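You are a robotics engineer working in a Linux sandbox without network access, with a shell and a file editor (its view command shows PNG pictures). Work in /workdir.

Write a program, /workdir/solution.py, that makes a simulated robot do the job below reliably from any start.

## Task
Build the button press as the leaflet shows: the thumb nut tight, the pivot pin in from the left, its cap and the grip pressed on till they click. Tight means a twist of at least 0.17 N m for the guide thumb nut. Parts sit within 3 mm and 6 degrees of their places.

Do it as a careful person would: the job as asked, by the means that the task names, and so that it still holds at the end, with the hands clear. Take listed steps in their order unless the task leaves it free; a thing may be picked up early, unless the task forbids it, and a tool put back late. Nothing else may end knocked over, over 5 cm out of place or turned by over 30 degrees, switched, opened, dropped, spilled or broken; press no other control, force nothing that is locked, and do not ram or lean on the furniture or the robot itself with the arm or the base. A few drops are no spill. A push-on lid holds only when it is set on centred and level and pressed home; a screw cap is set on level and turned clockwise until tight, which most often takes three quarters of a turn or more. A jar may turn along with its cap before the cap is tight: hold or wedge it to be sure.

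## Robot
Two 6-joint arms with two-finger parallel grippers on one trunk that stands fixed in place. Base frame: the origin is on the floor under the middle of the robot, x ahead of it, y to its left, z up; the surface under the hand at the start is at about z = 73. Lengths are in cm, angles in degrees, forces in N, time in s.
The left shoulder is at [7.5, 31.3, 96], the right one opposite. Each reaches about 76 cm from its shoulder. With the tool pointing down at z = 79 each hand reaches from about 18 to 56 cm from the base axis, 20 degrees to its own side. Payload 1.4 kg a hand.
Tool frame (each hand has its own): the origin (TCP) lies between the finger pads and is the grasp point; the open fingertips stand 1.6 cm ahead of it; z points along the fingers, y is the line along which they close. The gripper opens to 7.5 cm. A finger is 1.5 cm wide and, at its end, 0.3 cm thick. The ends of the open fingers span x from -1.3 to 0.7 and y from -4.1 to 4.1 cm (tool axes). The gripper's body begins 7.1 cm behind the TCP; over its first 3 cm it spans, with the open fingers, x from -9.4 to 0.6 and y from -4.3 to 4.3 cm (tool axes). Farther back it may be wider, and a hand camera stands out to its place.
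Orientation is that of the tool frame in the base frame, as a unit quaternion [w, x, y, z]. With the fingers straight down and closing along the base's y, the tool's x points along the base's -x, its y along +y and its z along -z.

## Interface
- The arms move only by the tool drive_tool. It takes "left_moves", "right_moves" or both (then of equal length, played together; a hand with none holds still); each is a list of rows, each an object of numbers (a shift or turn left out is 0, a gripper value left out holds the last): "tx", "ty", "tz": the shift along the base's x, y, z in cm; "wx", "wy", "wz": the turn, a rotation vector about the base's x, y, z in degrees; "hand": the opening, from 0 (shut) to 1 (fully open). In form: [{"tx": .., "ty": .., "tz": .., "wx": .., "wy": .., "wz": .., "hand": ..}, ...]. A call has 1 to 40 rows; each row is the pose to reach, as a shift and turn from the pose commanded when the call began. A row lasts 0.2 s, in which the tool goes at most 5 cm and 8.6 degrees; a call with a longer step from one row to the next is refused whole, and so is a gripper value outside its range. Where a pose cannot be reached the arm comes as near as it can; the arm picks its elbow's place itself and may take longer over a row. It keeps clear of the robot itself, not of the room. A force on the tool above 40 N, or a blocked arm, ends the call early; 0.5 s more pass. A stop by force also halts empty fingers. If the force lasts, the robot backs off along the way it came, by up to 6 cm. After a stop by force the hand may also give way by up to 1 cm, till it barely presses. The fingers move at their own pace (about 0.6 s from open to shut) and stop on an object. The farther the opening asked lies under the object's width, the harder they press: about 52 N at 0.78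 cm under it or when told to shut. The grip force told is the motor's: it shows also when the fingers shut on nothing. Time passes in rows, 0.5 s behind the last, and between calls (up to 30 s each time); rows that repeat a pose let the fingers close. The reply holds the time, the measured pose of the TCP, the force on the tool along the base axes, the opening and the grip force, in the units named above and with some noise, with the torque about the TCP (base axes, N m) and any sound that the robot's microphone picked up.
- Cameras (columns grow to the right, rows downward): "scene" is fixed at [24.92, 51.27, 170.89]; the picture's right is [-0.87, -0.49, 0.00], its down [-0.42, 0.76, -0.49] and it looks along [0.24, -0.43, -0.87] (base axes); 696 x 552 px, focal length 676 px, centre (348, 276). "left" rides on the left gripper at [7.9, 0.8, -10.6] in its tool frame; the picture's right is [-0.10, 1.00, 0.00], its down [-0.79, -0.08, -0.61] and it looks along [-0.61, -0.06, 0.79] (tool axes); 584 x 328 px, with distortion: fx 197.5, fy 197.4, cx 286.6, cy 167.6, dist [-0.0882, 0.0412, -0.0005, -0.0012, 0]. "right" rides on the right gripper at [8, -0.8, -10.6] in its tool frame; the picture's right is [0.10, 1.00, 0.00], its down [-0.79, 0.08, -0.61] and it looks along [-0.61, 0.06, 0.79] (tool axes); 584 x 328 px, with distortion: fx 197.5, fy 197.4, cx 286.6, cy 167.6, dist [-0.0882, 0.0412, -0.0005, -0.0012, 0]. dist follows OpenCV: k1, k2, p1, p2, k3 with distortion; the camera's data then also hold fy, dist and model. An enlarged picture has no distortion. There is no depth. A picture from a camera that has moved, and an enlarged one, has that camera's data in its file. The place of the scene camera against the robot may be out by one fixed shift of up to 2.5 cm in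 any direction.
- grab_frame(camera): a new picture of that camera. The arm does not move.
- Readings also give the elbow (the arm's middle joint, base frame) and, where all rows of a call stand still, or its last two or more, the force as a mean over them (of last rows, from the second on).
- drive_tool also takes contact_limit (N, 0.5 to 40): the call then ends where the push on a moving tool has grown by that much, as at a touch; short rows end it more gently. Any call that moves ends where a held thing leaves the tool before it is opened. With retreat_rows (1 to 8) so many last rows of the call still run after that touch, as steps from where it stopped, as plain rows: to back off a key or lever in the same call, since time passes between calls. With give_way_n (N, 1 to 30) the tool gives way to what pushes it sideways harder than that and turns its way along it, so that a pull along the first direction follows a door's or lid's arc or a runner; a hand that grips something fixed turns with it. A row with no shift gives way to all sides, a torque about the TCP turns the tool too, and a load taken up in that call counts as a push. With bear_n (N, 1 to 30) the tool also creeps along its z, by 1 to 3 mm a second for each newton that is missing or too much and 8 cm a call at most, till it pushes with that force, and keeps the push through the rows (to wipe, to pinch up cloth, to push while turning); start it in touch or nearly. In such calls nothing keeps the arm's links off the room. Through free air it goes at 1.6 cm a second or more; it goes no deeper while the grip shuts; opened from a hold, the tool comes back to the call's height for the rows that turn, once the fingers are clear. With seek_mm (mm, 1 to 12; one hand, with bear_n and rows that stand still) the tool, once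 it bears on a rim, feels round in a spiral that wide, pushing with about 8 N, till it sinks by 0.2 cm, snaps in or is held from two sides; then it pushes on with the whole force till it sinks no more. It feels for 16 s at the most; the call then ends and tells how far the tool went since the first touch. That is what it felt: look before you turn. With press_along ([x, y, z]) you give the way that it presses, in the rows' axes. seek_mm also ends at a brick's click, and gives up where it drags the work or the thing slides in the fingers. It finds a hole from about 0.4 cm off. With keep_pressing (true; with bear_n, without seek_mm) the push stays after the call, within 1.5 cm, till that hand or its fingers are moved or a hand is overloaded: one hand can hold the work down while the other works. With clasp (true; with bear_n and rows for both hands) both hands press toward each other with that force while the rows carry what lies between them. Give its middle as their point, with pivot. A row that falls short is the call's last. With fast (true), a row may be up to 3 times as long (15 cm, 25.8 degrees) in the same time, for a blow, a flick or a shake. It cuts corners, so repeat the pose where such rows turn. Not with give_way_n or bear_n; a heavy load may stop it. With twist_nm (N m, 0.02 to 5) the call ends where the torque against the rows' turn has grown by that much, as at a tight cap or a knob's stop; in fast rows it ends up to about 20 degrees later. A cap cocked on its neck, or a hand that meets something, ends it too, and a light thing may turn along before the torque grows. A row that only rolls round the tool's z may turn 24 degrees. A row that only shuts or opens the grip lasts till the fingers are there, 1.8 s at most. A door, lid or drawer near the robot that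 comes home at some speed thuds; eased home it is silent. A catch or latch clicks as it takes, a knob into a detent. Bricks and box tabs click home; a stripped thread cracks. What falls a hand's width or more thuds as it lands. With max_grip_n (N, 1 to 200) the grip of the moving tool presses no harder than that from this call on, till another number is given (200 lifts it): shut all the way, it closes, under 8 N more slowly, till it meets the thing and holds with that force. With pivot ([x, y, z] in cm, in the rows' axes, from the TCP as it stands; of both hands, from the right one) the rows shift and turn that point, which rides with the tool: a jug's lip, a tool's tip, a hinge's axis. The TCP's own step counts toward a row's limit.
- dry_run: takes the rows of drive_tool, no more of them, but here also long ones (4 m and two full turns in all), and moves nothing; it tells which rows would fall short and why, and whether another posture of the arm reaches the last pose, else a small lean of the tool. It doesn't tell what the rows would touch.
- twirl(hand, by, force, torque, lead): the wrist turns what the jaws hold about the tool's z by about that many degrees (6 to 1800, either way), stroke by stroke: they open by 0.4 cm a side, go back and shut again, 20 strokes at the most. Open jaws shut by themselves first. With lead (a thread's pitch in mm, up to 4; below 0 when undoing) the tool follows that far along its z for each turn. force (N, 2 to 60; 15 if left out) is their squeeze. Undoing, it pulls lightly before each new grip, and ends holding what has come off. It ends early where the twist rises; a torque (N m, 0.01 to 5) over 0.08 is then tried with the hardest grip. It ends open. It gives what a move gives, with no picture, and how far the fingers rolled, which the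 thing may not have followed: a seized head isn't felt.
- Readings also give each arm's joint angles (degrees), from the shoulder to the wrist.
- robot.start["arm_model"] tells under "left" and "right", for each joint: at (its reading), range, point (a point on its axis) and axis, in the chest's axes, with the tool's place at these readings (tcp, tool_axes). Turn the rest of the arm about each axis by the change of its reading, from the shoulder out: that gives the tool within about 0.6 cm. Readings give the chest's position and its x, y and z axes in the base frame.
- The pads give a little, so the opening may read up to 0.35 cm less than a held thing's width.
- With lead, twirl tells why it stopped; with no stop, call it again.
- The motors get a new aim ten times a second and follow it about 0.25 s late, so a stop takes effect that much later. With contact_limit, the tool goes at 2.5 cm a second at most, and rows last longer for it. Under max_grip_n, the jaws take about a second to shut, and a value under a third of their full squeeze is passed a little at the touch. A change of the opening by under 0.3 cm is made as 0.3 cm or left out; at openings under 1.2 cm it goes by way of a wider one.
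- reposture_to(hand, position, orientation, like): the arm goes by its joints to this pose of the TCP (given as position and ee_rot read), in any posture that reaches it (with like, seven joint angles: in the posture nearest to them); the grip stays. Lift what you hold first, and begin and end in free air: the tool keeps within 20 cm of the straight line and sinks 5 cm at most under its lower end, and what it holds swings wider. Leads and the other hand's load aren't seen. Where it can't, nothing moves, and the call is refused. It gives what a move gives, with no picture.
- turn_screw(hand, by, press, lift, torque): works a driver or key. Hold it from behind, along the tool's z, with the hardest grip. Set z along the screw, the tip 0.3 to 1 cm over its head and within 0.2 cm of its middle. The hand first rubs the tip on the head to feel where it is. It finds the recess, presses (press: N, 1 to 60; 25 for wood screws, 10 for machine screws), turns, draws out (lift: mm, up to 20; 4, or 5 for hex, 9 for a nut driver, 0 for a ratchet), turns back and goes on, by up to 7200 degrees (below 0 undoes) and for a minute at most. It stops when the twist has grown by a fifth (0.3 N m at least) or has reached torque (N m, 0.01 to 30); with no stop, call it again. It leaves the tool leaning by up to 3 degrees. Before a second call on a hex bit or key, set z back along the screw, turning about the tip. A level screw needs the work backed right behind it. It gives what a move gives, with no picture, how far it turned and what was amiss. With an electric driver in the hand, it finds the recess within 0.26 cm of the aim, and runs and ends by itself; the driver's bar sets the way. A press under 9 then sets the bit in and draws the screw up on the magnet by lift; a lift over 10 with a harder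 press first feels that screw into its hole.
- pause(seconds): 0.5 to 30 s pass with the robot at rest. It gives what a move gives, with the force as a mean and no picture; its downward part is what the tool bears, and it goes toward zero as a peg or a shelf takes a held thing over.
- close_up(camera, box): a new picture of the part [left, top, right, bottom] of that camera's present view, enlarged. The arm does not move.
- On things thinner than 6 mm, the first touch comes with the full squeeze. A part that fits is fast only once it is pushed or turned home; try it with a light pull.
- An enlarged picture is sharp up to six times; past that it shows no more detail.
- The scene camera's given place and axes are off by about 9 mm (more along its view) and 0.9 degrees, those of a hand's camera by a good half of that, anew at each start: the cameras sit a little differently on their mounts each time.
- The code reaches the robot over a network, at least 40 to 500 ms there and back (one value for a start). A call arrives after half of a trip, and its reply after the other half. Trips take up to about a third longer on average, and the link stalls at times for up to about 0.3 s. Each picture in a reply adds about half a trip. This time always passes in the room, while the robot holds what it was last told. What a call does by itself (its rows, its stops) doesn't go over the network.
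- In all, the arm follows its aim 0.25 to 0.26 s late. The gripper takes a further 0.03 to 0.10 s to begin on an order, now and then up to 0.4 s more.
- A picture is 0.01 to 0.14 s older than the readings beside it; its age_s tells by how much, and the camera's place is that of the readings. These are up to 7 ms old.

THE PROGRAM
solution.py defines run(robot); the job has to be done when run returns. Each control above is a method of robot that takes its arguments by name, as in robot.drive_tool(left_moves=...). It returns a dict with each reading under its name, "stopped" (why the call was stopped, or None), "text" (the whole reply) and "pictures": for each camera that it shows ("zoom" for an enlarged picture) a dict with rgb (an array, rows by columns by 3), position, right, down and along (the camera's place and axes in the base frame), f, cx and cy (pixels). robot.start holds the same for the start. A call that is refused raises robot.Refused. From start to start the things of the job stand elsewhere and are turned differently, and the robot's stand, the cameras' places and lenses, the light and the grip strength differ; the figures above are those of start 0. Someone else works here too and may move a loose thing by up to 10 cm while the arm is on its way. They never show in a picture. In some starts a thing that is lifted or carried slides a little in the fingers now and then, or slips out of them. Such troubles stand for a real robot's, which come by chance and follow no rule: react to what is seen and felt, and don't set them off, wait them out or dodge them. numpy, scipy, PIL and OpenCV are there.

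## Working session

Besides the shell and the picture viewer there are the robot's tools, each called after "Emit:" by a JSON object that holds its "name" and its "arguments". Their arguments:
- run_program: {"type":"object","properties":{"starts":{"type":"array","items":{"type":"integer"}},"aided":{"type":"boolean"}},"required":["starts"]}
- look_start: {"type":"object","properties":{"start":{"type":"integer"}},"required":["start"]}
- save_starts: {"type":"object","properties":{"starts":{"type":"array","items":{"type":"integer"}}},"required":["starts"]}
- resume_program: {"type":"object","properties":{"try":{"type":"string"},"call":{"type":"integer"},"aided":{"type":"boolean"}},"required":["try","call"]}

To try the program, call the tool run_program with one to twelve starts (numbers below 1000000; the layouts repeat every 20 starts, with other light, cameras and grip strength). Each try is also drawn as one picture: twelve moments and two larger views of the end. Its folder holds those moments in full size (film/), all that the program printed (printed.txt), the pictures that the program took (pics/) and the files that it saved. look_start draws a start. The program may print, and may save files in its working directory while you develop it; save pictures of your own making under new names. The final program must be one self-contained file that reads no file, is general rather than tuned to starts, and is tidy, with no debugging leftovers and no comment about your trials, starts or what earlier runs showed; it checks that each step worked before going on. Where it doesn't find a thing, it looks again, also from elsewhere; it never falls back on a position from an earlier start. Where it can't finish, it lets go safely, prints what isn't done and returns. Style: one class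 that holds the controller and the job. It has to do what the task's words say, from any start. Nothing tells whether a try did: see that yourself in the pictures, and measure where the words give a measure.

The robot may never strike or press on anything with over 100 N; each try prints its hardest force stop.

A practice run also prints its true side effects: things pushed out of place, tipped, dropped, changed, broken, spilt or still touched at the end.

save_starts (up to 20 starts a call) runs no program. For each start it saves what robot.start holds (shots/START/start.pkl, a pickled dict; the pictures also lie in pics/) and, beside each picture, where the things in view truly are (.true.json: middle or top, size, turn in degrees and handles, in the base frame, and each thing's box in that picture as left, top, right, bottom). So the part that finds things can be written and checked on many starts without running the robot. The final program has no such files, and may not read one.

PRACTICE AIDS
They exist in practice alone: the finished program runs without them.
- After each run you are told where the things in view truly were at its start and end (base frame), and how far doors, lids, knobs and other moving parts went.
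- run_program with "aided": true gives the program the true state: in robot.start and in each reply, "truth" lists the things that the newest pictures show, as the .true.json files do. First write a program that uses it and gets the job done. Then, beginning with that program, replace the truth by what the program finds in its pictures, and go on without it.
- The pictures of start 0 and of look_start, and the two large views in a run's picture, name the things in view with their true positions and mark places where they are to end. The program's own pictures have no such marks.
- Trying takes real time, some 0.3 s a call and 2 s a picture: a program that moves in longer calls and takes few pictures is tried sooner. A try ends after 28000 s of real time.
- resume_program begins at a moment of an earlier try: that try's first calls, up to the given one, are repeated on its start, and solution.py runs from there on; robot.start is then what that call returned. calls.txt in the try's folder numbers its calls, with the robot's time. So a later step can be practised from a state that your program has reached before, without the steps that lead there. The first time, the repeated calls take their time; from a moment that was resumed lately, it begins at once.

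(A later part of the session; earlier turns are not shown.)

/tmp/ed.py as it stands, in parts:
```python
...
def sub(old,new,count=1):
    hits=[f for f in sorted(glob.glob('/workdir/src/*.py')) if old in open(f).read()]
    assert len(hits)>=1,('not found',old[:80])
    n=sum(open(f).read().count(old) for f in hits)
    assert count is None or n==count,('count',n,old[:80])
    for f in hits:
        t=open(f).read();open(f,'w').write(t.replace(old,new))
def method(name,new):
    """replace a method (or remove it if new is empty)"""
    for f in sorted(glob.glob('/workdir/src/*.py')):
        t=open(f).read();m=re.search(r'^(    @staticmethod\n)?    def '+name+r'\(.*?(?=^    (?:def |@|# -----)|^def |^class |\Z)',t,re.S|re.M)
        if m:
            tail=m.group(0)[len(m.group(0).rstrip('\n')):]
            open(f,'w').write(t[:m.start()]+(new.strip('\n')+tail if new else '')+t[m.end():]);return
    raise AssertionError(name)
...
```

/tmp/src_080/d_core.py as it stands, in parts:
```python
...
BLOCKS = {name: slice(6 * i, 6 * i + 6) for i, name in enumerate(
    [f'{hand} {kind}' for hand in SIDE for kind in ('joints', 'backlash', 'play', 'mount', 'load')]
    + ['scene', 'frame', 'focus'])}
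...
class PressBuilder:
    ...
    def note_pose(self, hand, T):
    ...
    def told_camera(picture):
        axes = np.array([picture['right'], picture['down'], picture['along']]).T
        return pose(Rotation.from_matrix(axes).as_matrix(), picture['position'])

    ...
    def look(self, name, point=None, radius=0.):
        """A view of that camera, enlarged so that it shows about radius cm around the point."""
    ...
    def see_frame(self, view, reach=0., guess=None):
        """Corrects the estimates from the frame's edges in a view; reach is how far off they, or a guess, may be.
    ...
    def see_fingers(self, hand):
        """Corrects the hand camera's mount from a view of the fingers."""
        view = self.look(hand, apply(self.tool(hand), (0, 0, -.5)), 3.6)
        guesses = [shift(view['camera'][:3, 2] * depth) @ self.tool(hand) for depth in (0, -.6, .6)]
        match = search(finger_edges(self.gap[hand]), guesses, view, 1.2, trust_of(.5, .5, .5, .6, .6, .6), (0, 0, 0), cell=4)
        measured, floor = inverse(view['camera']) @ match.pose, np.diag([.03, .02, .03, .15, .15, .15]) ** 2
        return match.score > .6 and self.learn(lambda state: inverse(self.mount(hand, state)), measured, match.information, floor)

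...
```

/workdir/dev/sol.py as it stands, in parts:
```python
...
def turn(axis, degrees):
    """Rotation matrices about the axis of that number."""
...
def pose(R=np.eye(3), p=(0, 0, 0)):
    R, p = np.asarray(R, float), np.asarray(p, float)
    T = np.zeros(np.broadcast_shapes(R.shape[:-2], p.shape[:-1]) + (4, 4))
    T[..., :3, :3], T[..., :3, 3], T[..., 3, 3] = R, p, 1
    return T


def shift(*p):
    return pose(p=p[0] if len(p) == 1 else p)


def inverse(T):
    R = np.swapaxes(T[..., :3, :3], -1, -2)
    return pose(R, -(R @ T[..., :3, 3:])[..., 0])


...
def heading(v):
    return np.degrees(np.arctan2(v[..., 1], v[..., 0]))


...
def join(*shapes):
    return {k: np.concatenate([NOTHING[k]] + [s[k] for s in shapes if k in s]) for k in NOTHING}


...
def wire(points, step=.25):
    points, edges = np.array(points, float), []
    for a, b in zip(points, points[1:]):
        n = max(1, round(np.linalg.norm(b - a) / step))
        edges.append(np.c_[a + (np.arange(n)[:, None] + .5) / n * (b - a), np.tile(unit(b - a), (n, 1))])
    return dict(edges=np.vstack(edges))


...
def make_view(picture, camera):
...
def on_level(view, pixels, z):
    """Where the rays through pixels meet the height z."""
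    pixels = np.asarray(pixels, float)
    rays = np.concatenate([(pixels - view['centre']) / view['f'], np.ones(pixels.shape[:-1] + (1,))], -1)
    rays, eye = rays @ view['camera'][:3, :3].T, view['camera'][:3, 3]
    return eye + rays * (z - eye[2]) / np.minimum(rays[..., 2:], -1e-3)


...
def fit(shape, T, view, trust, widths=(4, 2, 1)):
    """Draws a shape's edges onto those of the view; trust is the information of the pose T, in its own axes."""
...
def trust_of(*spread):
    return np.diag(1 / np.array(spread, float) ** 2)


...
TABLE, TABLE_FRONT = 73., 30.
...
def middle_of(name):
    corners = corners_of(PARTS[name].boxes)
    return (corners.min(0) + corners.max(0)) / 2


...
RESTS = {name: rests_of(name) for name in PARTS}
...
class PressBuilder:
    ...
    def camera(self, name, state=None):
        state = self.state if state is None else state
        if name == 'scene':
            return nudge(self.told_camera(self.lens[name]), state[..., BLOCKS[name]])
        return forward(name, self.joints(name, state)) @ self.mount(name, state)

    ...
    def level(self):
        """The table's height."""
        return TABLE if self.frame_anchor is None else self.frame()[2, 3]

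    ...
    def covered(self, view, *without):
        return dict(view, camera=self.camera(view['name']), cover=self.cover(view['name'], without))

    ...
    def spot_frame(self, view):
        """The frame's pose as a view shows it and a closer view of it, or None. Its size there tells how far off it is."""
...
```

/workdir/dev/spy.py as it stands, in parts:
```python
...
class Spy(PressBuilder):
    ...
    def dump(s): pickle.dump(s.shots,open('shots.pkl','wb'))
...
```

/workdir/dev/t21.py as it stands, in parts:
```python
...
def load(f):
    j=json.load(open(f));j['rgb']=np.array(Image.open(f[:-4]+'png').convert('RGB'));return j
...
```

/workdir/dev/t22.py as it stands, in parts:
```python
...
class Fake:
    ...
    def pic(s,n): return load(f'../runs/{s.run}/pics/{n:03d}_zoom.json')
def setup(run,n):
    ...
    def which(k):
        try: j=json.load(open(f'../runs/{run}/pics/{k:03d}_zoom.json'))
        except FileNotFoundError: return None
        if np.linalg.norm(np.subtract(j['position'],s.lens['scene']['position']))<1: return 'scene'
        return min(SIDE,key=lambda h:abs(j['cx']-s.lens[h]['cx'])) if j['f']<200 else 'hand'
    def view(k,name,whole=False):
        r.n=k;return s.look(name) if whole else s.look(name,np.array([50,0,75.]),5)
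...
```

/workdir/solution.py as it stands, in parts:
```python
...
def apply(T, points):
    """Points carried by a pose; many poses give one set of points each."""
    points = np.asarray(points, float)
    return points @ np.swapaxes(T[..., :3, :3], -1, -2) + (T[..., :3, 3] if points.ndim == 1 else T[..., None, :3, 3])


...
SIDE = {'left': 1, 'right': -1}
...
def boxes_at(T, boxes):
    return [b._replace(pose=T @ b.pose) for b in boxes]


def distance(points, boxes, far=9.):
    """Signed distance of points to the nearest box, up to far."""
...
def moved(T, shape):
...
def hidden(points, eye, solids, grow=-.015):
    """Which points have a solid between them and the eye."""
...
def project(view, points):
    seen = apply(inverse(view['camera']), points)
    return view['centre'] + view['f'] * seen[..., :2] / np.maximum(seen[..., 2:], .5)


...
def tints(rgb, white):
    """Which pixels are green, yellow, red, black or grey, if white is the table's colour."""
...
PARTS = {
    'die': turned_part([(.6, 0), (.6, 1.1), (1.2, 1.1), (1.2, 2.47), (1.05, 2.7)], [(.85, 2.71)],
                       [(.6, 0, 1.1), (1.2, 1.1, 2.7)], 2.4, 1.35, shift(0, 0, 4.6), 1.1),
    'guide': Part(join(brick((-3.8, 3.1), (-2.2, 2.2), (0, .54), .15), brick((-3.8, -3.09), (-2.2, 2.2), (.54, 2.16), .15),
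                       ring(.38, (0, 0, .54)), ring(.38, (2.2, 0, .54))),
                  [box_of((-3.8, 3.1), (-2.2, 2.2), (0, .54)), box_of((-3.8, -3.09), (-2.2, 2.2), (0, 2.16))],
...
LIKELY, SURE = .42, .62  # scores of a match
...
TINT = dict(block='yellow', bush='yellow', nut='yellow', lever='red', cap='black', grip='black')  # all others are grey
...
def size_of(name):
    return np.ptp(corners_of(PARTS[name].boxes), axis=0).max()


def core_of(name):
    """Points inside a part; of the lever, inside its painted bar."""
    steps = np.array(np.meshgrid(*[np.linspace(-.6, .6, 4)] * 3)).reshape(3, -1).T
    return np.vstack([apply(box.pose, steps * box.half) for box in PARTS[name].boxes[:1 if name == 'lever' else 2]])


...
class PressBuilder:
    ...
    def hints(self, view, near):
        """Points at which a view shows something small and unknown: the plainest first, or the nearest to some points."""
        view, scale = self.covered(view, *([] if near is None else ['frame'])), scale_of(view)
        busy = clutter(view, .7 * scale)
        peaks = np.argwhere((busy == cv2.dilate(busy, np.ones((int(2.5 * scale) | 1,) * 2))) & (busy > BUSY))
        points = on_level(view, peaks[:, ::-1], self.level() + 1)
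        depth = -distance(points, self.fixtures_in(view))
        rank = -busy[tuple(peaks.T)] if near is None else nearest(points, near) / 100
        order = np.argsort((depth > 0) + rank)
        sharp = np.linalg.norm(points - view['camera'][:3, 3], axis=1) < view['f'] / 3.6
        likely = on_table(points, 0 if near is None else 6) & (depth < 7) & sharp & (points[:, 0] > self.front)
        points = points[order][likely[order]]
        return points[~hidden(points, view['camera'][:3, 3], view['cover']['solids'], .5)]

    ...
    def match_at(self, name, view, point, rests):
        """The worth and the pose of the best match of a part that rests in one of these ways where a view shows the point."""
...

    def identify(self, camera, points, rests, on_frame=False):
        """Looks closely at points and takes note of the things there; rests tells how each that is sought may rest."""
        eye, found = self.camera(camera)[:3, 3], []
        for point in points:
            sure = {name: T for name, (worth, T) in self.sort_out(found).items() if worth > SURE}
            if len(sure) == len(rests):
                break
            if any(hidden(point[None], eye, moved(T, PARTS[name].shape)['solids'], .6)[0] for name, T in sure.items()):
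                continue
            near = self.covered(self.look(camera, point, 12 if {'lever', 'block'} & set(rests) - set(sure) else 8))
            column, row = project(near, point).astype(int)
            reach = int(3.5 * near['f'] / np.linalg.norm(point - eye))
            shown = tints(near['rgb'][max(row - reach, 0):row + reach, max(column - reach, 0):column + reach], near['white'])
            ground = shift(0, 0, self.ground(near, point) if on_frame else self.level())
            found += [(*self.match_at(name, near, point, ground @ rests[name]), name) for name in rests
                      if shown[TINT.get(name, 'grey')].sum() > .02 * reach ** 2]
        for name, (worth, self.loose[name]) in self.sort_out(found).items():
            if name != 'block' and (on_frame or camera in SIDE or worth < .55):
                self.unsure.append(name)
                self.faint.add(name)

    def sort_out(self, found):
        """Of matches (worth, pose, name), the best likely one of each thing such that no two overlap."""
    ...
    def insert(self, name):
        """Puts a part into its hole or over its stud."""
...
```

```bash
cd /workdir/dev; cat > t24.py <<'E'
from t22 import *
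from multiprocessing import Pool
edge=join(wire([(0,-60,0),(0,45,0)],1.))
def lines_of(s,view): return [fit(edge,shift(x,0,s.level()),view,trust_of(1,.01,.01,.01,.01,1),(3,2,1)) for x in range(18,33)]
OURS='press frame,lower die,guide bush,return spring,press ram,press lever,pivot pin,edge guide,pivot cap,lever grip,guide thumb nut'.split(',')
def one(n):
    cv2.setNumThreads(1)
    r=Fake('',n);s=PressBuilder(r);p=r.start['pictures']['scene'];v=s.covered(dict(make_view(p,s.camera('scene')),name='scene'))
    L=[(round(l.pose[0,3],1),round(l.score,2),l.count) for l in lines_of(s,v)]
    xs=[t['centre'][0] for t in json.load(open(f'../shots/{n}/pics/000_scene.true.json'))['things'] if t['name'] in OURS]
    return n,L,min(xs,default=99)
if __name__=='__main__':
    s=setup('090_start596',596);s.__dict__.update(pickle.load(open('/tmp/s596.pkl','rb')));v=s.covered(s.view(45,'scene',True))
    print([(float(round(l.pose[0,3],1)),float(round(l.score,2)),int(l.count),round(heading(l.pose[:3,0]),1)) for l in lines_of(s,v)])
    R=Pool(4).map(one,range(400,600));pickle.dump(R,open('/tmp/fronts.pkl','wb'))
    old=np.array([max([18]+[x for x,sc,c in L if sc>.4]) for n,L,m in R]);m=np.array([r[2] for r in R])
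    print('old front',np.percentile(old,[0,10,25,50,75,90,97,100]),'min part x',np.percentile(m,[0,3,10,50]),'gap',np.sort(m-old)[:12])
    for (n,L,mm),o in zip(R,old):
        if mm-o<4 or o>28: print(n,mm,[tuple(map(float,l)) for l in L if l[1]>.4])
E
OMP_NUM_THREADS=1 timeout 300 python t24.py | sed 's/np.float64//g'; nproc
```

```text
[(17.8, 0.27, 105, (-1.3)), (18.9, 0.02, 105, (0.1)), (20.6, 0.06, 105, (-0.4)), (20.9, 0.05, 105, (-0.1)), (21.3, 0.04, 105, (0.4)), (22.9, 0.02, 105, (0.1)), (24.0, 0.02, 99, (0.3)), (25.7, 0.02, 101, (0.6)), (26.2, 0.02, 103, (0.2)), (27.7, 0.05, 105, (-0.2)), (28.0, 0.06, 105, (-0.6)), (28.6, 0.03, 105, (0.6)), (32.4, 0.43, 105, (-1.1)), (32.4, 0.42, 105, (-1.0)), (32.5, 0.39, 105, (-0.6))]
old front [18.   20.76 22.6  26.4  27.8  29.41 32.3  33.4 ] min part x [27.6  27.6  29.32 32.6 ] gap [0.6 1.6 1.6 2.  2.2 2.2 2.6 2.7 3.  3.  3.  3. ]
401 35.7 [(28.1, 0.63, 82.0), (28.1, 0.63, 82.0), (28.1, 0.63, 82.0), (28.1, 0.63, 82.0)]
404 35.0 [(17.5, 0.85, 74.0), (20.8, 0.92, 85.0), (21.0, 0.76, 86.0), (21.4, 0.92, 87.0), (21.4, 0.92, 87.0), (32.8, 0.83, 97.0), (32.8, 0.83, 97.0)]
407 41.7 [(31.0, 0.83, 17.0), (31.5, 0.85, 17.0), (31.6, 0.87, 17.0)]
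418 32.1 [(22.7, 0.92, 68.0), (22.7, 0.92, 68.0), (22.7, 0.92, 68.0), (22.7, 0.92, 68.0), (29.1, 0.42, 71.0), (29.6, 0.43, 71.0), (30.1, 0.79, 70.0), (30.1, 0.79, 70.0)]
419 34.8 [(19.4, 0.75, 68.0), (19.4, 0.75, 68.0), (19.4, 0.75, 68.0), (29.0, 0.42, 67.0), (29.2, 0.48, 67.0), (29.2, 0.48, 67.0), (29.4, 0.47, 67.0)]
424 35.0 [(16.1, 0.93, 53.0), (19.8, 0.87, 54.0), (19.9, 0.82, 53.0), (20.3, 0.87, 53.0), (20.3, 0.87, 53.0), (31.2, 0.53, 63.0), (31.2, 0.53, 63.0), (31.2, 0.53, 63.0)]
428 33.0 [(18.4, 0.95, 63.0), (18.4, 0.95, 63.0), (18.4, 0.95, 63.0), (28.1, 0.53, 77.0), (28.4, 0.73, 78.0), (28.4, 0.76, 78.0), (28.4, 0.76, 78.0)]
433 29.7 [(26.7, 0.58, 51.0), (26.7, 0.58, 51.0), (26.7, 0.58, 51.0)]
435 34.6 [(21.5, 0.87, 60.0), (21.5, 0.87, 60.0), (21.5, 0.87, 60.0), (21.5, 0.87, 60.0), (29.2, 0.61, 70.0), (29.2, 0.61, 70.0), (29.4, 0.72, 67.0), (29.4, 0.72, 67.0)]
439 34.8 [(24.9, 0.49, 92.0), (24.9, 0.5, 92.0), (24.9, 0.51, 91.0), (27.3, 0.73, 102.0), (28.3, 0.85, 105.0), (28.3, 0.85, 105.0), (28.3, 0.85, 105.0)]
440 32.4 [(18.2, 0.87, 55.0), (19.5, 0.46, 55.0), (19.8, 0.71, 55.0), (19.7, 0.87, 55.0), (19.7, 0.86, 55.0), (28.6, 0.71, 73.0), (28.6, 0.7, 73.0), (28.7, 0.7, 73.0), (28.7, 0.64, 74.0)]
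444 35.0 [(22.1, 0.89, 57.0), (22.1, 0.89, 57.0), (22.1, 0.89, 57.0), (33.4, 0.57, 67.0)]
446 28.6 [(19.9, 0.81, 100.0), (19.9, 0.81, 100.0), (19.9, 0.81, 100.0), (19.9, 0.81, 100.0), (25.4, 0.59, 105.0), (25.4, 0.59, 105.0), (25.6, 0.57, 105.0), (25.6, 0.57, 105.0)]
447 41.7 [(29.2, 0.89, 8.0), (29.3, 0.89, 9.0), (29.8, 0.89, 9.0), (33.0, 0.66, 14.0)]
448 33.0 [(16.2, 0.82, 94.0), (29.1, 0.64, 55.0), (29.1, 0.64, 55.0), (29.1, 0.64, 55.0)]
451 32.5 [(15.3, 0.75, 41.0), (28.6, 0.51, 75.0), (28.6, 0.51, 75.0), (28.6, 0.51, 75.0), (28.6, 0.51, 75.0)]
461 35.7 [(17.3, 0.87, 50.0), (17.7, 0.62, 51.0), (27.9, 0.88, 48.0), (27.9, 0.89, 48.0), (28.0, 0.89, 48.0), (28.5, 0.89, 49.0), (29.4, 0.51, 50.0), (29.5, 0.55, 50.0)]
463 29.9 [(29.3, 0.72, 62.0), (29.3, 0.72, 62.0), (29.3, 0.72, 62.0), (29.3, 0.72, 62.0)]
464 35.0 [(21.2, 0.93, 49.0), (21.2, 0.93, 49.0), (21.6, 0.93, 55.0), (32.4, 0.65, 75.0)]
466 28.6 [(21.3, 0.62, 73.0), (21.3, 0.62, 73.0), (21.3, 0.62, 73.0), (24.3, 0.56, 76.0), (24.3, 0.56, 76.0), (24.7, 0.6, 76.0), (24.8, 0.61, 76.0)]
467 41.7 [(25.7, 0.86, 69.0), (26.1, 0.7, 68.0), (26.3, 0.88, 69.0), (26.3, 0.88, 69.0), (32.3, 0.66, 72.0), (32.3, 0.66, 72.0)]
471 32.5 [(18.0, 0.77, 54.0), (18.0, 0.76, 54.0), (18.0, 0.76, 54.0), (25.3, 0.9, 60.0), (25.3, 0.9, 60.0), (25.9, 0.73, 61.0), (25.8, 0.89, 61.0), (25.8, 0.89, 61.0), (29.5, 0.79, 64.0), (29.5, 0.79, 64.0), (29.5, 0.79, 64.0), (29.5, 0.78, 64.0)]
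478 32.1 [(17.3, 0.64, 44.0), (24.9, 0.53, 40.0), (25.1, 0.52, 40.0), (25.5, 0.59, 39.0), (28.9, 0.72, 17.0), (29.1, 0.72, 17.0)]
482 33.1 [(17.0, 0.86, 86.0), (17.0, 0.86, 86.0), (20.9, 0.87, 88.0), (21.0, 0.7, 87.0), (21.4, 0.86, 95.0), (21.4, 0.86, 96.0), (28.4, 0.58, 104.0), (28.5, 0.63, 104.0), (28.5, 0.63, 104.0), (28.5, 0.63, 104.0)]
484 35.0 [(24.3, 0.9, 45.0), (24.3, 0.91, 45.0), (24.8, 0.91, 45.0), (24.8, 0.9, 45.0), (32.8, 0.67, 52.0)]
487 41.7 [(22.1, 0.89, 71.0), (22.1, 0.89, 71.0), (22.6, 0.89, 63.0), (22.6, 0.89, 63.0), (32.2, 0.62, 72.0), (32.2, 0.62, 72.0)]
488 33.0 [(17.9, 0.82, 76.0), (17.9, 0.82, 76.0), (20.4, 0.88, 79.0), (20.9, 0.89, 79.0), (20.9, 0.89, 79.0), (28.8, 0.64, 85.0), (28.8, 0.64, 85.0), (28.9, 0.66, 85.0), (28.9, 0.68, 85.0)]
499 34.8 [(17.1, 0.94, 45.0), (24.0, 0.91, 54.0), (24.0, 0.91, 54.0), (24.4, 0.91, 55.0), (28.5, 0.72, 34.0), (28.5, 0.72, 34.0)]
504 35.0 [(29.5, 0.93, 56.0), (29.5, 0.93, 56.0), (29.9, 0.93, 56.0), (29.9, 0.93, 56.0), (32.3, 0.7, 58.0)]
507 41.7 [(23.8, 0.86, 50.0), (23.8, 0.86, 50.0), (24.3, 0.7, 51.0), (24.3, 0.7, 51.0), (31.2, 0.54, 45.0), (31.4, 0.59, 46.0), (31.4, 0.59, 46.0)]
512 38.1 [(21.2, 0.81, 73.0), (21.2, 0.81, 73.0), (21.2, 0.81, 73.0), (21.3, 0.81, 73.0), (27.9, 0.49, 76.0), (28.5, 0.81, 76.0), (28.5, 0.81, 76.0), (28.5, 0.81, 76.0)]
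515 34.6 [(20.3, 0.63, 51.0), (20.3, 0.63, 51.0), (20.3, 0.63, 51.0), (28.3, 0.5, 47.0), (28.5, 0.7, 46.0), (28.5, 0.7, 46.0), (28.5, 0.7, 46.0)]
532 38.1 [(29.1, 0.61, 50.0), (29.2, 0.61, 50.0), (29.2, 0.61, 50.0)]
538 32.1 [(25.5, 0.81, 73.0), (25.6, 0.81, 73.0), (25.6, 0.81, 73.0), (25.6, 0.8, 73.0), (29.7, 0.5, 73.0), (30.5, 0.85, 73.0), (30.5, 0.85, 73.0), (30.5, 0.85, 73.0)]
539 34.8 [(18.9, 0.91, 62.0), (18.9, 0.91, 62.0), (18.9, 0.91, 62.0), (28.3, 0.65, 58.0), (28.4, 0.65, 58.0), (28.5, 0.81, 59.0), (28.5, 0.81, 59.0)]
542 33.1 [(18.4, 0.93, 39.0), (18.4, 0.93, 39.0), (28.2, 0.65, 67.0), (28.6, 0.79, 68.0), (28.6, 0.75, 68.0)]
544 35.0 [(22.6, 0.58, 21.0), (22.7, 0.57, 21.0), (25.2, 0.95, 2.0), (25.8, 0.95, 2.0), (31.4, 0.84, 4.0), (31.7, 0.84, 4.0)]
545 33.8 [(17.5, 0.87, 83.0), (19.8, 0.8, 84.0), (19.8, 0.8, 84.0), (20.3, 0.81, 87.0), (20.4, 0.45, 88.0), (28.1, 0.47, 91.0), (28.2, 0.59, 91.0), (28.4, 0.59, 91.0), (28.4, 0.59, 91.0)]
547 41.7 [(26.5, 0.91, 52.0), (26.5, 0.91, 52.0), (27.0, 0.74, 53.0), (27.0, 0.91, 53.0), (27.0, 0.9, 53.0), (31.8, 0.71, 57.0), (31.8, 0.71, 57.0), (31.8, 0.71, 57.0)]
549 32.7 [(17.5, 0.84, 54.0), (19.1, 0.72, 59.0), (19.1, 0.72, 59.0), (28.0, 0.7, 75.0), (28.2, 0.79, 76.0), (28.2, 0.79, 76.0)]
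564 35.0 [(17.4, 0.87, 39.0), (17.4, 0.87, 39.0), (28.6, 0.91, 45.0), (28.6, 0.91, 45.0), (29.2, 0.75, 46.0), (29.1, 0.91, 46.0), (29.1, 0.91, 46.0)]
567 41.7 [(22.8, 0.47, 15.0), (23.0, 0.44, 17.0), (24.0, 0.52, 18.0), (25.0, 0.9, 4.0), (25.3, 0.88, 4.0), (31.2, 0.57, 13.0), (31.2, 0.57, 13.0), (31.6, 0.58, 13.0)]
569 32.7 [(22.6, 0.74, 93.0), (22.6, 0.74, 93.0), (28.4, 0.74, 96.0), (29.3, 0.8, 97.0), (29.3, 0.8, 97.0), (29.3, 0.8, 97.0)]
572 38.1 [(18.0, 0.65, 55.0), (18.8, 0.82, 55.0), (19.2, 0.88, 55.0), (19.2, 0.87, 55.0), (19.2, 0.76, 55.0), (27.9, 0.56, 62.0), (28.3, 0.56, 62.0), (28.3, 0.56, 62.0), (28.3, 0.56, 62.0), (28.4, 0.54, 62.0)]
584 35.0 [(30.4, 0.89, 36.0), (30.8, 0.83, 36.0), (30.9, 0.88, 35.0)]
585 33.8 [(26.1, 0.44, 104.0), (26.2, 0.46, 104.0), (28.1, 0.62, 105.0), (29.2, 0.86, 105.0), (29.2, 0.86, 105.0), (29.2, 0.86, 105.0)]
587 41.7 [(26.8, 0.58, 15.0), (27.2, 0.9, 15.0), (27.7, 0.9, 16.0), (28.1, 0.6, 16.0), (31.3, 0.53, 18.0), (31.3, 0.53, 18.0), (31.3, 0.53, 18.0)]
588 33.0 [(28.2, 0.74, 54.0), (28.2, 0.74, 54.0), (28.2, 0.74, 54.0)]
2
```

```bash
cd /workdir; python - <<'E'
import sys;sys.path.insert(0,'/workdir/dev')
from ed import *
sub("""        order = np.argsort((depth > 0) + rank)
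""","""        beyond = points[:, 0] < self.front  # a shadow may pass for the table's edge, so the hands look there too, but last
        order = np.argsort((depth > 0) + beyond + rank)
""".replace("(depth > 0) + beyond","((depth > 0) | beyond)"))
sub("& (depth < 7) & sharp & (points[:, 0] > self.front)","& (depth < 7) & sharp & (~beyond | (view['name'] in SIDE))")
method('identify','''    def identify(self, camera, points, rests, fallen=False):
        """Looks closely at points and takes note of the things there; rests tells how each that is sought may rest.

        A fallen thing may lie on the frame, or where it has knocked another away."""
        eye, found = self.camera(camera)[:3, 3], []
        for point in points:
            sure = {name: T for name, (worth, T) in self.sort_out(found, camera, fallen).items() if worth > SURE}
            if len(sure) == len(rests):
                break
            if any(hidden(point[None], eye, moved(T, PARTS[name].shape)['solids'], .6)[0] for name, T in sure.items()):
                continue
            near = self.covered(self.look(camera, point, 12 if {'lever', 'block'} & set(rests) - set(sure) else 8))
            column, row = project(near, point).astype(int)
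            reach = int(3.5 * near['f'] / np.linalg.norm(point - eye))
            shown = tints(near['rgb'][max(row - reach, 0):row + reach, max(column - reach, 0):column + reach], near['white'])
            ground = shift(0, 0, self.ground(near, point) if fallen else self.level())
            found += [(*self.match_at(name, near, point, ground @ rests[name]), name) for name in rests
                      if shown[TINT.get(name, 'grey')].sum() > .02 * reach ** 2]
        for name, (worth, T) in self.sort_out(found, camera, fallen).items():
            if name != 'block' and (fallen or camera in SIDE or worth < .55):
                self.unsure += [name] + [other for other in self.overlapped(name, T, self.loose) if other not in self.unsure]
                self.faint.add(name)
            self.loose[name] = T

    @staticmethod
    def overlapped(name, T, places):
        """Which of the parts at some places a thing at T would overlap."""
        core = apply(T, core_of(name))
        return [other for other, place in places.items()
                if other != 'block' and distance(core, boxes_at(place, PARTS[other].boxes)).min() < .1]
''')
method('sort_out','''    def sort_out(self, found, camera, fallen):
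        """Of matches (worth, pose, name), the best likely one of each thing such that no two overlap."""
        chosen, taken = {}, {} if fallen else dict(self.loose)
        for worth, T, name in sorted(found, key=lambda entry: -entry[0] * size_of(entry[2]) ** .15):
            refuted = any(other == name and np.linalg.norm(point - T[:3, 3]) < 1.5 for other, point in self.refuted)
            if (worth > LIKELY and name not in chosen and not refuted and (camera in SIDE or T[0, 3] > self.front)
                    and not self.overlapped(name, T, taken)):
                chosen[name], taken[name] = (worth, T), T
        return chosen
''')
E
python build.py; diff /tmp/solution_080.py solution.py; awk 'length>130' solution.py; grep -n "stopped on its way" -B22 src/d_core.py; grep -v "close_up$\|drive_tool$\|pause$" runs/090_start594/calls.txt | head; grep -v "close_up$\|drive_tool$\|pause$" runs/090_start573/calls.txt | head; cat runs/090_start594/printed.txt
cd dev; python - <<'E'
from t22 import *
s=setup('090_start489',489)
for k in range(3,60):
    w=s.which(k)
    if w:
        j=json.load(open(f'../runs/090_start489/pics/{k:03d}_zoom.json'));print(k,w,round(j['f']),np.round(j['position']),end='; ')
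E
```

```text
1698c1698,1699
<         order = np.argsort((depth > 0) + rank)
---
>         beyond = points[:, 0] < self.front  # a shadow may pass for the table's edge, so the hands look there too, but last
>         order = np.argsort(((depth > 0) | beyond) + rank)
1700c1701
<         likely = on_table(points, 0 if near is None else 6) & (depth < 7) & sharp & (points[:, 0] > self.front)
---
>         likely = on_table(points, 0 if near is None else 6) & (depth < 7) & sharp & (~beyond | (view['name'] in SIDE))
1748,1749c1749,1752
<     def identify(self, camera, points, rests, on_frame=False):
<         """Looks closely at points and takes note of the things there; rests tells how each that is sought may rest."""
---
>     def identify(self, camera, points, rests, fallen=False):
>         """Looks closely at points and takes note of the things there; rests tells how each that is sought may rest.
> 
>         A fallen thing may lie on the frame, or where it has knocked another away."""
1752c1755
<             sure = {name: T for name, (worth, T) in self.sort_out(found).items() if worth > SURE}
---
>             sure = {name: T for name, (worth, T) in self.sort_out(found, camera, fallen).items() if worth > SURE}
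1761c1764
<             ground = shift(0, 0, self.ground(near, point) if on_frame else self.level())
---
>             ground = shift(0, 0, self.ground(near, point) if fallen else self.level())
1764,1766c1767,1769
<         for name, (worth, self.loose[name]) in self.sort_out(found).items():
<             if name != 'block' and (on_frame or camera in SIDE or worth < .55):
<                 self.unsure.append(name)
---
>         for name, (worth, T) in self.sort_out(found, camera, fallen).items():
>             if name != 'block' and (fallen or camera in SIDE or worth < .55):
>                 self.unsure += [name] + [other for other in self.overlapped(name, T, self.loose) if other not in self.unsure]
1767a1771,1778
>             self.loose[name] = T
> 
>     @staticmethod
>     def overlapped(name, T, places):
>         """Which of the parts at some places a thing at T would overlap."""
>         core = apply(T, core_of(name))
>         return [other for other, place in places.items()
>                 if other != 'block' and distance(core, boxes_at(place, PARTS[other].boxes)).min() < .1]
1769c1780
<     def sort_out(self, found):
---
>     def sort_out(self, found, camera, fallen):
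1771c1782
<         chosen, taken = {}, [box for name, T in self.loose.items() if name != 'block' for box in boxes_at(T, PARTS[name].boxes)]
---
>         chosen, taken = {}, {} if fallen else dict(self.loose)
1774,1777c1785,1787
<             if (worth > LIKELY and name not in chosen and not refuted and T[0, 3] > self.front
<                     and distance(apply(T, core_of(name)), taken).min() > .1):
<                 chosen[name] = worth, T
<                 taken += boxes_at(T, PARTS[name].boxes)
---
>             if (worth > LIKELY and name not in chosen and not refuted and (camera in SIDE or T[0, 3] > self.front)
>                     and not self.overlapped(name, T, taken)):
>                 chosen[name], taken[name] = (worth, T), T
540-        pace = np.minimum(np.minimum(np.arange(count) + 1, count - np.arange(count)) * .4, 1)
541-        marks = np.cumsum(pace) / pace.sum() * length[-1]
542-        return np.array([np.interp(marks, length, column) for column in dense.T]).T
543-
544-    def travel(self, hand, goal, gap=None, without=()):
545-        """Goes to a posture around all obstacles, and sets the fingers' gap on the way."""
546-        boxes = self.obstacles(hand, without)
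547-        self.lag[hand] = np.clip(self.lag[hand], USUAL_LAG - .5, USUAL_LAG + .5)
548-        for _ in range(3):
549-            out = self.way_out(hand, self.joints(hand), self.gap[hand], boxes)
550-            into = self.way_out(hand, goal, self.gap[hand] if gap is None else gap, boxes)[::-1]
551-            corners = self.best_route(hand, out[-1], into[0], max(self.gap[hand], gap or 0), boxes)
552-            first = self.paced(hand, out, .4) if len(out) > 1 else out[:0]
553-            rest = self.paced(hand, corners, .45 if hand in self.held else 1., boxes)
554-            rest = np.r_[rest, self.paced(hand, into, .3)] if len(into) > 1 else rest
555-            if gap is None or not len(first):
556-                done = self.follow(hand, np.r_[first, rest], gap)
557-            else:
558-                done = self.follow(hand, first) and self.follow(hand, rest, gap)
559-            if done:
560-                return
561-            self.check_load(hand)
562:        raise Trouble(f'the {hand} hand was stopped on its way')
158 275.5 s reposture_to
477 1048.8 s reposture_to
480 1055.7 s reposture_to
483 1063.1 s reposture_to
1246 2168.8 s reposture_to
1248 2170.8 s reposture_to
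1250 2172.8 s reposture_to
1273 2235.3 s reposture_to
1275 2237.5 s reposture_to
1277 2239.7 s reposture_to
210 393.4 s reposture_to
553 1153.3 s reposture_to
556 1160.4 s reposture_to
560 1166.7 s reposture_to
1074 1928.8 s reposture_to
1077 1931.9 s reposture_to
1079 1933.7 s reposture_to
1088 1958.3 s reposture_to
1091 1962.4 s reposture_to
1094 1966.1 s reposture_to
Trying again, as the grip is beside its place
Trying again, as the left hand was stopped on its way
Trying again, as the left hand was stopped on its way
Trying again, as the left hand was stopped on its way
Trying again, as the left hand was stopped on its way
The press is built.
4 scene 597 [ 29.  65. 151.]; 5 scene 1614 [ 29.  65. 151.]; 7 scene 1457 [ 29.  65. 151.]; 8 scene 597 [ 29.  65. 151.]; 11 hand 572 [ 35. -28.  96.]; 12 hand 360 [ 35. -28.  96.]; 14 hand 358 [ 35.  -6. 102.]; 17 hand 328 [ 40.  -0. 101.]; 19 hand 356 [ 45.  -3. 111.]; 22 hand 297 [ 45. -31.  97.]; 27 hand 572 [ 37.  -4. 102.]; 28 hand 352 [ 37.  -4. 102.]; 31 hand 330 [37. -3. 97.]; 33 hand 362 [53. 14. 97.]; 36 hand 362 [53. 15. 96.]; 38 hand 364 [38.  6. 94.]; 41 scene 1622 [ 29.  65. 151.]; 42 scene 597 [ 29.  65. 151.]; 43 scene 1622 [ 29.  65. 151.]; 44 scene 597 [ 29.  65. 151.]; 45 scene 597 [ 29.  65. 151.]; 46 scene 2056 [ 29.  65. 151.]; 47 scene 3049 [ 29.  65. 151.]; 48 scene 3194 [ 29.  65. 151.]; 50 scene 1996 [ 29.  65. 151.]; 51 scene 2864 [ 29.  65. 151.]; 52 scene 1752 [ 29.  65. 151.]; 53 scene 2593 [ 29.  65. 151.]; 54 scene 3579 [ 29.  65. 151.]; 56 scene 3579 [ 29.  65. 151.]; 57 scene 3579 [ 29.  65. 151.]; 58 scene 3466 [ 29.  65. 151.]; 
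```

```bash
cd /workdir/dev; cat > t25.py <<'E'
from t22 import *
s=setup('090_start489',489);r=s.robot
park={h:s.parked[h] for h in SIDE}
def parkall():
    for h in SIDE: s.read[h]=np.array(park[h])
parkall();v=s.view(4,'scene',True);r.n=5;T,near=s.spot_frame(v);s.frame_anchor=pose(turn(2,heading(T[:3,0])),[*T[:2,3],TABLE]);print(s.see_frame(near,2.,T))
print(s.see_frame(s.view(7,'scene'),6.))
def at(k,h):
    T=s.told_camera(r.pic(k))@inverse(s.mounts[h]);s.read[h]=s.reach(h,T)[0];s.note_pose(h,T);s.flank[h][:]=0
for h,fk,ks in (('right',11,(12,14,17,19,22)),):
    parkall();at(fk,h);s.gap[h]=5.;r.n=fk;print('fingers',s.see_fingers(h))
    for i,k in enumerate(ks): at(k,h);print(k,s.see_frame(s.view(k,h),5. if i<2 else 1.),end=' ')
    s.gap[h]=7.5
print('level',s.level())
# the frame at its later place
a=np.radians(-84);R=turn(2,-84);want=pose(R,np.array([46.8,-10.7,s.level()])-R@[1.75,4.25,0]);s.state[BLOCKS['frame']]=0;s.frame_anchor=want
for whole,ks in ((727,(728,729,730,732,733)),(816,(833,834,835,836)),(841,(845,849,850))):
    at(whole,'right');v=s.view(whole,'right',True)
    for k in ks:
        p=r.pic(k);at(k,'right');vv=s.view(k,'right');point=on_level(vv,vv['size']/2,s.level()+1)
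        out=[]
        for fallen_taken in (0,1):
            s.loose={'nut':shift(56.3,-33.6,s.level())@RESTS['nut'][0]};s.unsure=[]
            if not fallen_taken:
                near=s.covered(vv);w,T=s.match_at('guide',near,point,shift(0,0,s.level())@RESTS['guide']);out+=[round(w,2),apply(T,middle_of('guide')).round(1),'up',round(T[2,2],2),'overlaps',s.overlapped('guide',T,s.loose)]
            else:
                s.identify('right',[point],dict(guide=RESTS['guide']),True);out+=['new:',list(s.loose),s.unsure]
        print(k,point.round(1),*out)
E
time OMP_NUM_THREADS=1 python t25.py; cd ..; grep -n "def follow" -A32 src/d_core.py; grep -n "def drive" -A32 src/d_core.py; sed -n '1225,1290p' runs/090_start594/calls.txt | tr '\n' ';'
```

```text
True
True
fingers True
12 True 14 True 17 False 19 True 22 False level 72.57235494147233
728 [ 54.5 -34.3  73.6] 0.58 [ 57.  -37.5  73.7] up 1.0 overlaps ['nut'] new: ['nut', 'guide'] ['guide', 'nut']
729 [ 57.6 -31.   73.6] 0.0 [ 56.7 -34.5  73.7] up 1.0 overlaps ['nut'] new: ['nut'] []
730 [ 54.5 -40.   73.6] 0.59 [ 57.  -37.5  73.7] up 1.0 overlaps ['nut'] new: ['nut', 'guide'] ['guide', 'nut']
732 [ 56.3 -37.   73.6] 0.57 [ 57.  -37.5  73.7] up 1.0 overlaps ['nut'] new: ['nut', 'guide'] ['guide', 'nut']
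733 [ 56.5 -39.2  73.6] 0.57 [ 57.  -37.5  73.7] up 1.0 overlaps ['nut'] new: ['nut', 'guide'] ['guide', 'nut']
833 [ 56.8 -30.9  73.6] 0.0 [ 56.8 -35.1  73.7] up 1.0 overlaps ['nut'] new: ['nut'] []
834 [ 54.7 -40.7  73.6] 0.54 [ 57.2 -37.6  73.7] up 1.0 overlaps ['nut'] new: ['nut', 'guide'] ['guide', 'nut']
835 [ 56.7 -37.8  73.6] 0.55 [ 57.2 -37.6  73.7] up 1.0 overlaps ['nut'] new: ['nut', 'guide'] ['guide', 'nut']
836 [ 56.9 -39.9  73.6] 0.53 [ 57.2 -37.6  73.7] up 1.0 overlaps ['nut'] new: ['nut', 'guide'] ['guide', 'nut']
845 [ 46.8 -41.   73.6] 0.0 [ 43.1 -40.4  73.7] up 1.0 overlaps [] new: ['nut'] []
849 [ 55.8 -38.9  73.6] 0.5 [ 56.7 -37.9  73.7] up 1.0 overlaps ['nut'] new: ['nut', 'guide'] ['guide', 'nut']
850 [ 57.1 -41.4  73.6] 0.51 [ 56.8 -37.9  73.7] up 1.0 overlaps ['nut'] new: ['nut', 'guide'] ['guide', 'nut']
516:    def follow(self, hand, qs, gap=None, free=True, **options):
517-        """Goes through joint angles, a row each; in free air it learns how far the joints lag."""
518-        before = self.joints(hand)
519-        aims, ways = self.aims_for(hand, qs)
520-        done = self.drive({hand: forward(hand, aims)}, None if gap is None else {hand: gap}, **options)
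521-        if done and free:
522-            lag, lead = self.lag[hand], self.lead(hand) - self.burden(hand, self.joints(hand))
523-            for j in np.flatnonzero(ways):
524-                edge = int(ways[j] > 0)
525-                stuck = abs(self.joints(hand)[j] - before[j]) < .12 and len(qs) < 3
526-                change = np.clip(lead[j] - lag[edge, j], -.6, .6)
527-                lag[:, j] += change * np.where(np.arange(2) == edge, .5, 0 if stuck else .2)
528-                lag[1 - edge, j] = lag[edge, j] - ways[j] * np.clip(lag[1, j] - lag[0, j], .3, 3)
529-            np.clip(lag, -2.5, 2.5, lag)
530-        return done
531-
532-    def paced(self, hand, corners, speed, boxes=()):
533-        """Rows along a way through joint angles, starting and ending gently, and slower near the boxes."""
534-        dense = np.vstack([np.linspace(a, b, 30) for a, b in zip(corners, corners[1:])])
535-        T = forward(hand, dense)
536-        steps = between(T[:-1], T[1:]).reshape(-1, 2, 3)
537-        speed = speed * np.clip(self.room(hand, dense[1:], self.gap[hand], boxes, True)[1] / 5, .45, 1)
538-        length = np.r_[0, np.cumsum((np.linalg.norm(steps, axis=2) / [4.4, 7.6]).max(1) / speed + 1e-9)]
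539-        count = int(np.ceil(length[-1] + 1.2))
540-        pace = np.minimum(np.minimum(np.arange(count) + 1, count - np.arange(count)) * .4, 1)
541-        marks = np.cumsum(pace) / pace.sum() * length[-1]
542-        return np.array([np.interp(marks, length, column) for column in dense.T]).T
543-
544-    def travel(self, hand, goal, gap=None, without=()):
545-        """Goes to a posture around all obstacles, and sets the fingers' gap on the way."""
546-        boxes = self.obstacles(hand, without)
547-        self.lag[hand] = np.clip(self.lag[hand], USUAL_LAG - .5, USUAL_LAG + .5)
548-        for _ in range(3):
453:    def drive(self, aims, gaps=None, **options):
454-        """Plays aims (for each hand, poses as the motors read them) and gaps as rows; tells whether all were played."""
455-        count = len(next(iter(aims.values())))
456-        paths, sources = {hand: [] for hand in aims}, []
457-        for i in range(count):
458-            steps = {hand: (paths[hand][-1] if i else self.aim[hand], aims[hand][i]) for hand in aims}
459-            sizes = np.array([np.linalg.norm(between(*step).reshape(2, 3), axis=1) for step in steps.values()])
460-            sources += [i] * (1 + int((sizes / [4.8, 8.3]).max()))
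461-            for hand, step in steps.items():
462-                paths[hand] += list(blend(*step, sources.count(i)))
463-        for first in range(0, len(sources), 40):
464-            moves, chunk = {}, slice(first, first + 40)
465-            for hand, path in paths.items():
466-                rows, origin = np.array(path[chunk]), self.aim[hand]
467-                values = np.c_[rows[:, :3, 3] - origin[:3, 3], rotvec(rows[:, :3, :3] @ origin[:3, :3].T)]
468-                if gaps and hand in gaps:
469-                    values = np.c_[values, np.clip(np.broadcast_to(gaps[hand], count)[sources[chunk]] / FULL_GAP, 0, 1)]
470-                moves[hand + '_moves'] = [dict(zip(('tx', 'ty', 'tz', 'wx', 'wy', 'wz', 'hand'), row)) for row in values.tolist()]
471-            try:
472-                reply = self.note(self.robot.drive_tool(**moves, **options))
473-            except self.robot.Refused as refusal:
474-                raise Trouble(f'a move was refused: {refusal}') from refusal
475-            short = reply['stopped'] or 'out of reach' in reply['text']
476-            for hand, path in paths.items():
477-                self.aim[hand] = path[chunk][-1]
478-                if short:
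479-                    self.aim_here(hand, reply)
480-                self.note_flanks(hand)
481-            if 'blocked (' in str(short):
482-                raise Trouble('an arm has met something')
483-            if short:
484-                return False
485-        return True
1225 2113.2 s drive_tool;1226 2114.1 s drive_tool;1227 2115.1 s drive_tool;1228 2116.0 s drive_tool;1229 2117.0 s drive_tool;1230 2118.1 s drive_tool;1231 2121.2 s drive_tool;1232 2124.4 s drive_tool;1233 2127.6 s drive_tool;1234 2128.6 s drive_tool;1235 2129.7 s drive_tool;1236 2131.4 s drive_tool;1237 2133.2 s drive_tool;1238 2140.9 s drive_tool;1239 2145.9 s drive_tool;1240 2151.1 s drive_tool;1241 2151.4 s close_up;1242 2152.9 s close_up;1243 2154.6 s close_up;1244 2160.0 s drive_tool;1245 2167.9 s drive_tool;1246 2168.8 s reposture_to;1247 2169.9 s drive_tool;1248 2170.8 s reposture_to;1249 2171.8 s drive_tool;1250 2172.8 s reposture_to;1251 2180.4 s drive_tool;1252 2180.6 s close_up;1253 2182.7 s close_up;1254 2188.8 s drive_tool;1255 2189.1 s close_up;1256 2190.5 s close_up;1257 2192.2 s close_up;1258 2197.2 s drive_tool;1259 2197.4 s close_up;1260 2200.0 s drive_tool;1261 2200.9 s drive_tool;1262 2202.1 s drive_tool;1263 2204.6 s drive_tool;1264 2205.6 s drive_tool;1265 2206.8 s drive_tool;1266 2208.6 s drive_tool;1267 2215.1 s drive_tool;1268 2220.1 s drive_tool;1269 2220.3 s close_up;1270 2221.8 s close_up;1271 2226.7 s drive_tool;1272 2234.4 s drive_tool;1273 2235.3 s reposture_to;1274 2236.6 s drive_tool;1275 2237.5 s reposture_to;1276 2238.7 s drive_tool;1277 2239.7 s reposture_to;1278 2247.3 s drive_tool;1279 2247.5 s close_up;1280 2249.6 s close_up;1281 2254.9 s drive_tool;1282 2255.2 s close_up;1283 2256.6 s close_up;1284 2262.1 s drive_tool;1285 2267.3 s drive_tool;1286 2267.5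 s close_up;1287 2269.1 s close_up;1288 2276.3 s drive_tool;1289 2277.3 s reposture_to;1290 2278.7 s drive_tool;real	0m51.491s
user	0m51.256s
sys	0m0.200s
```

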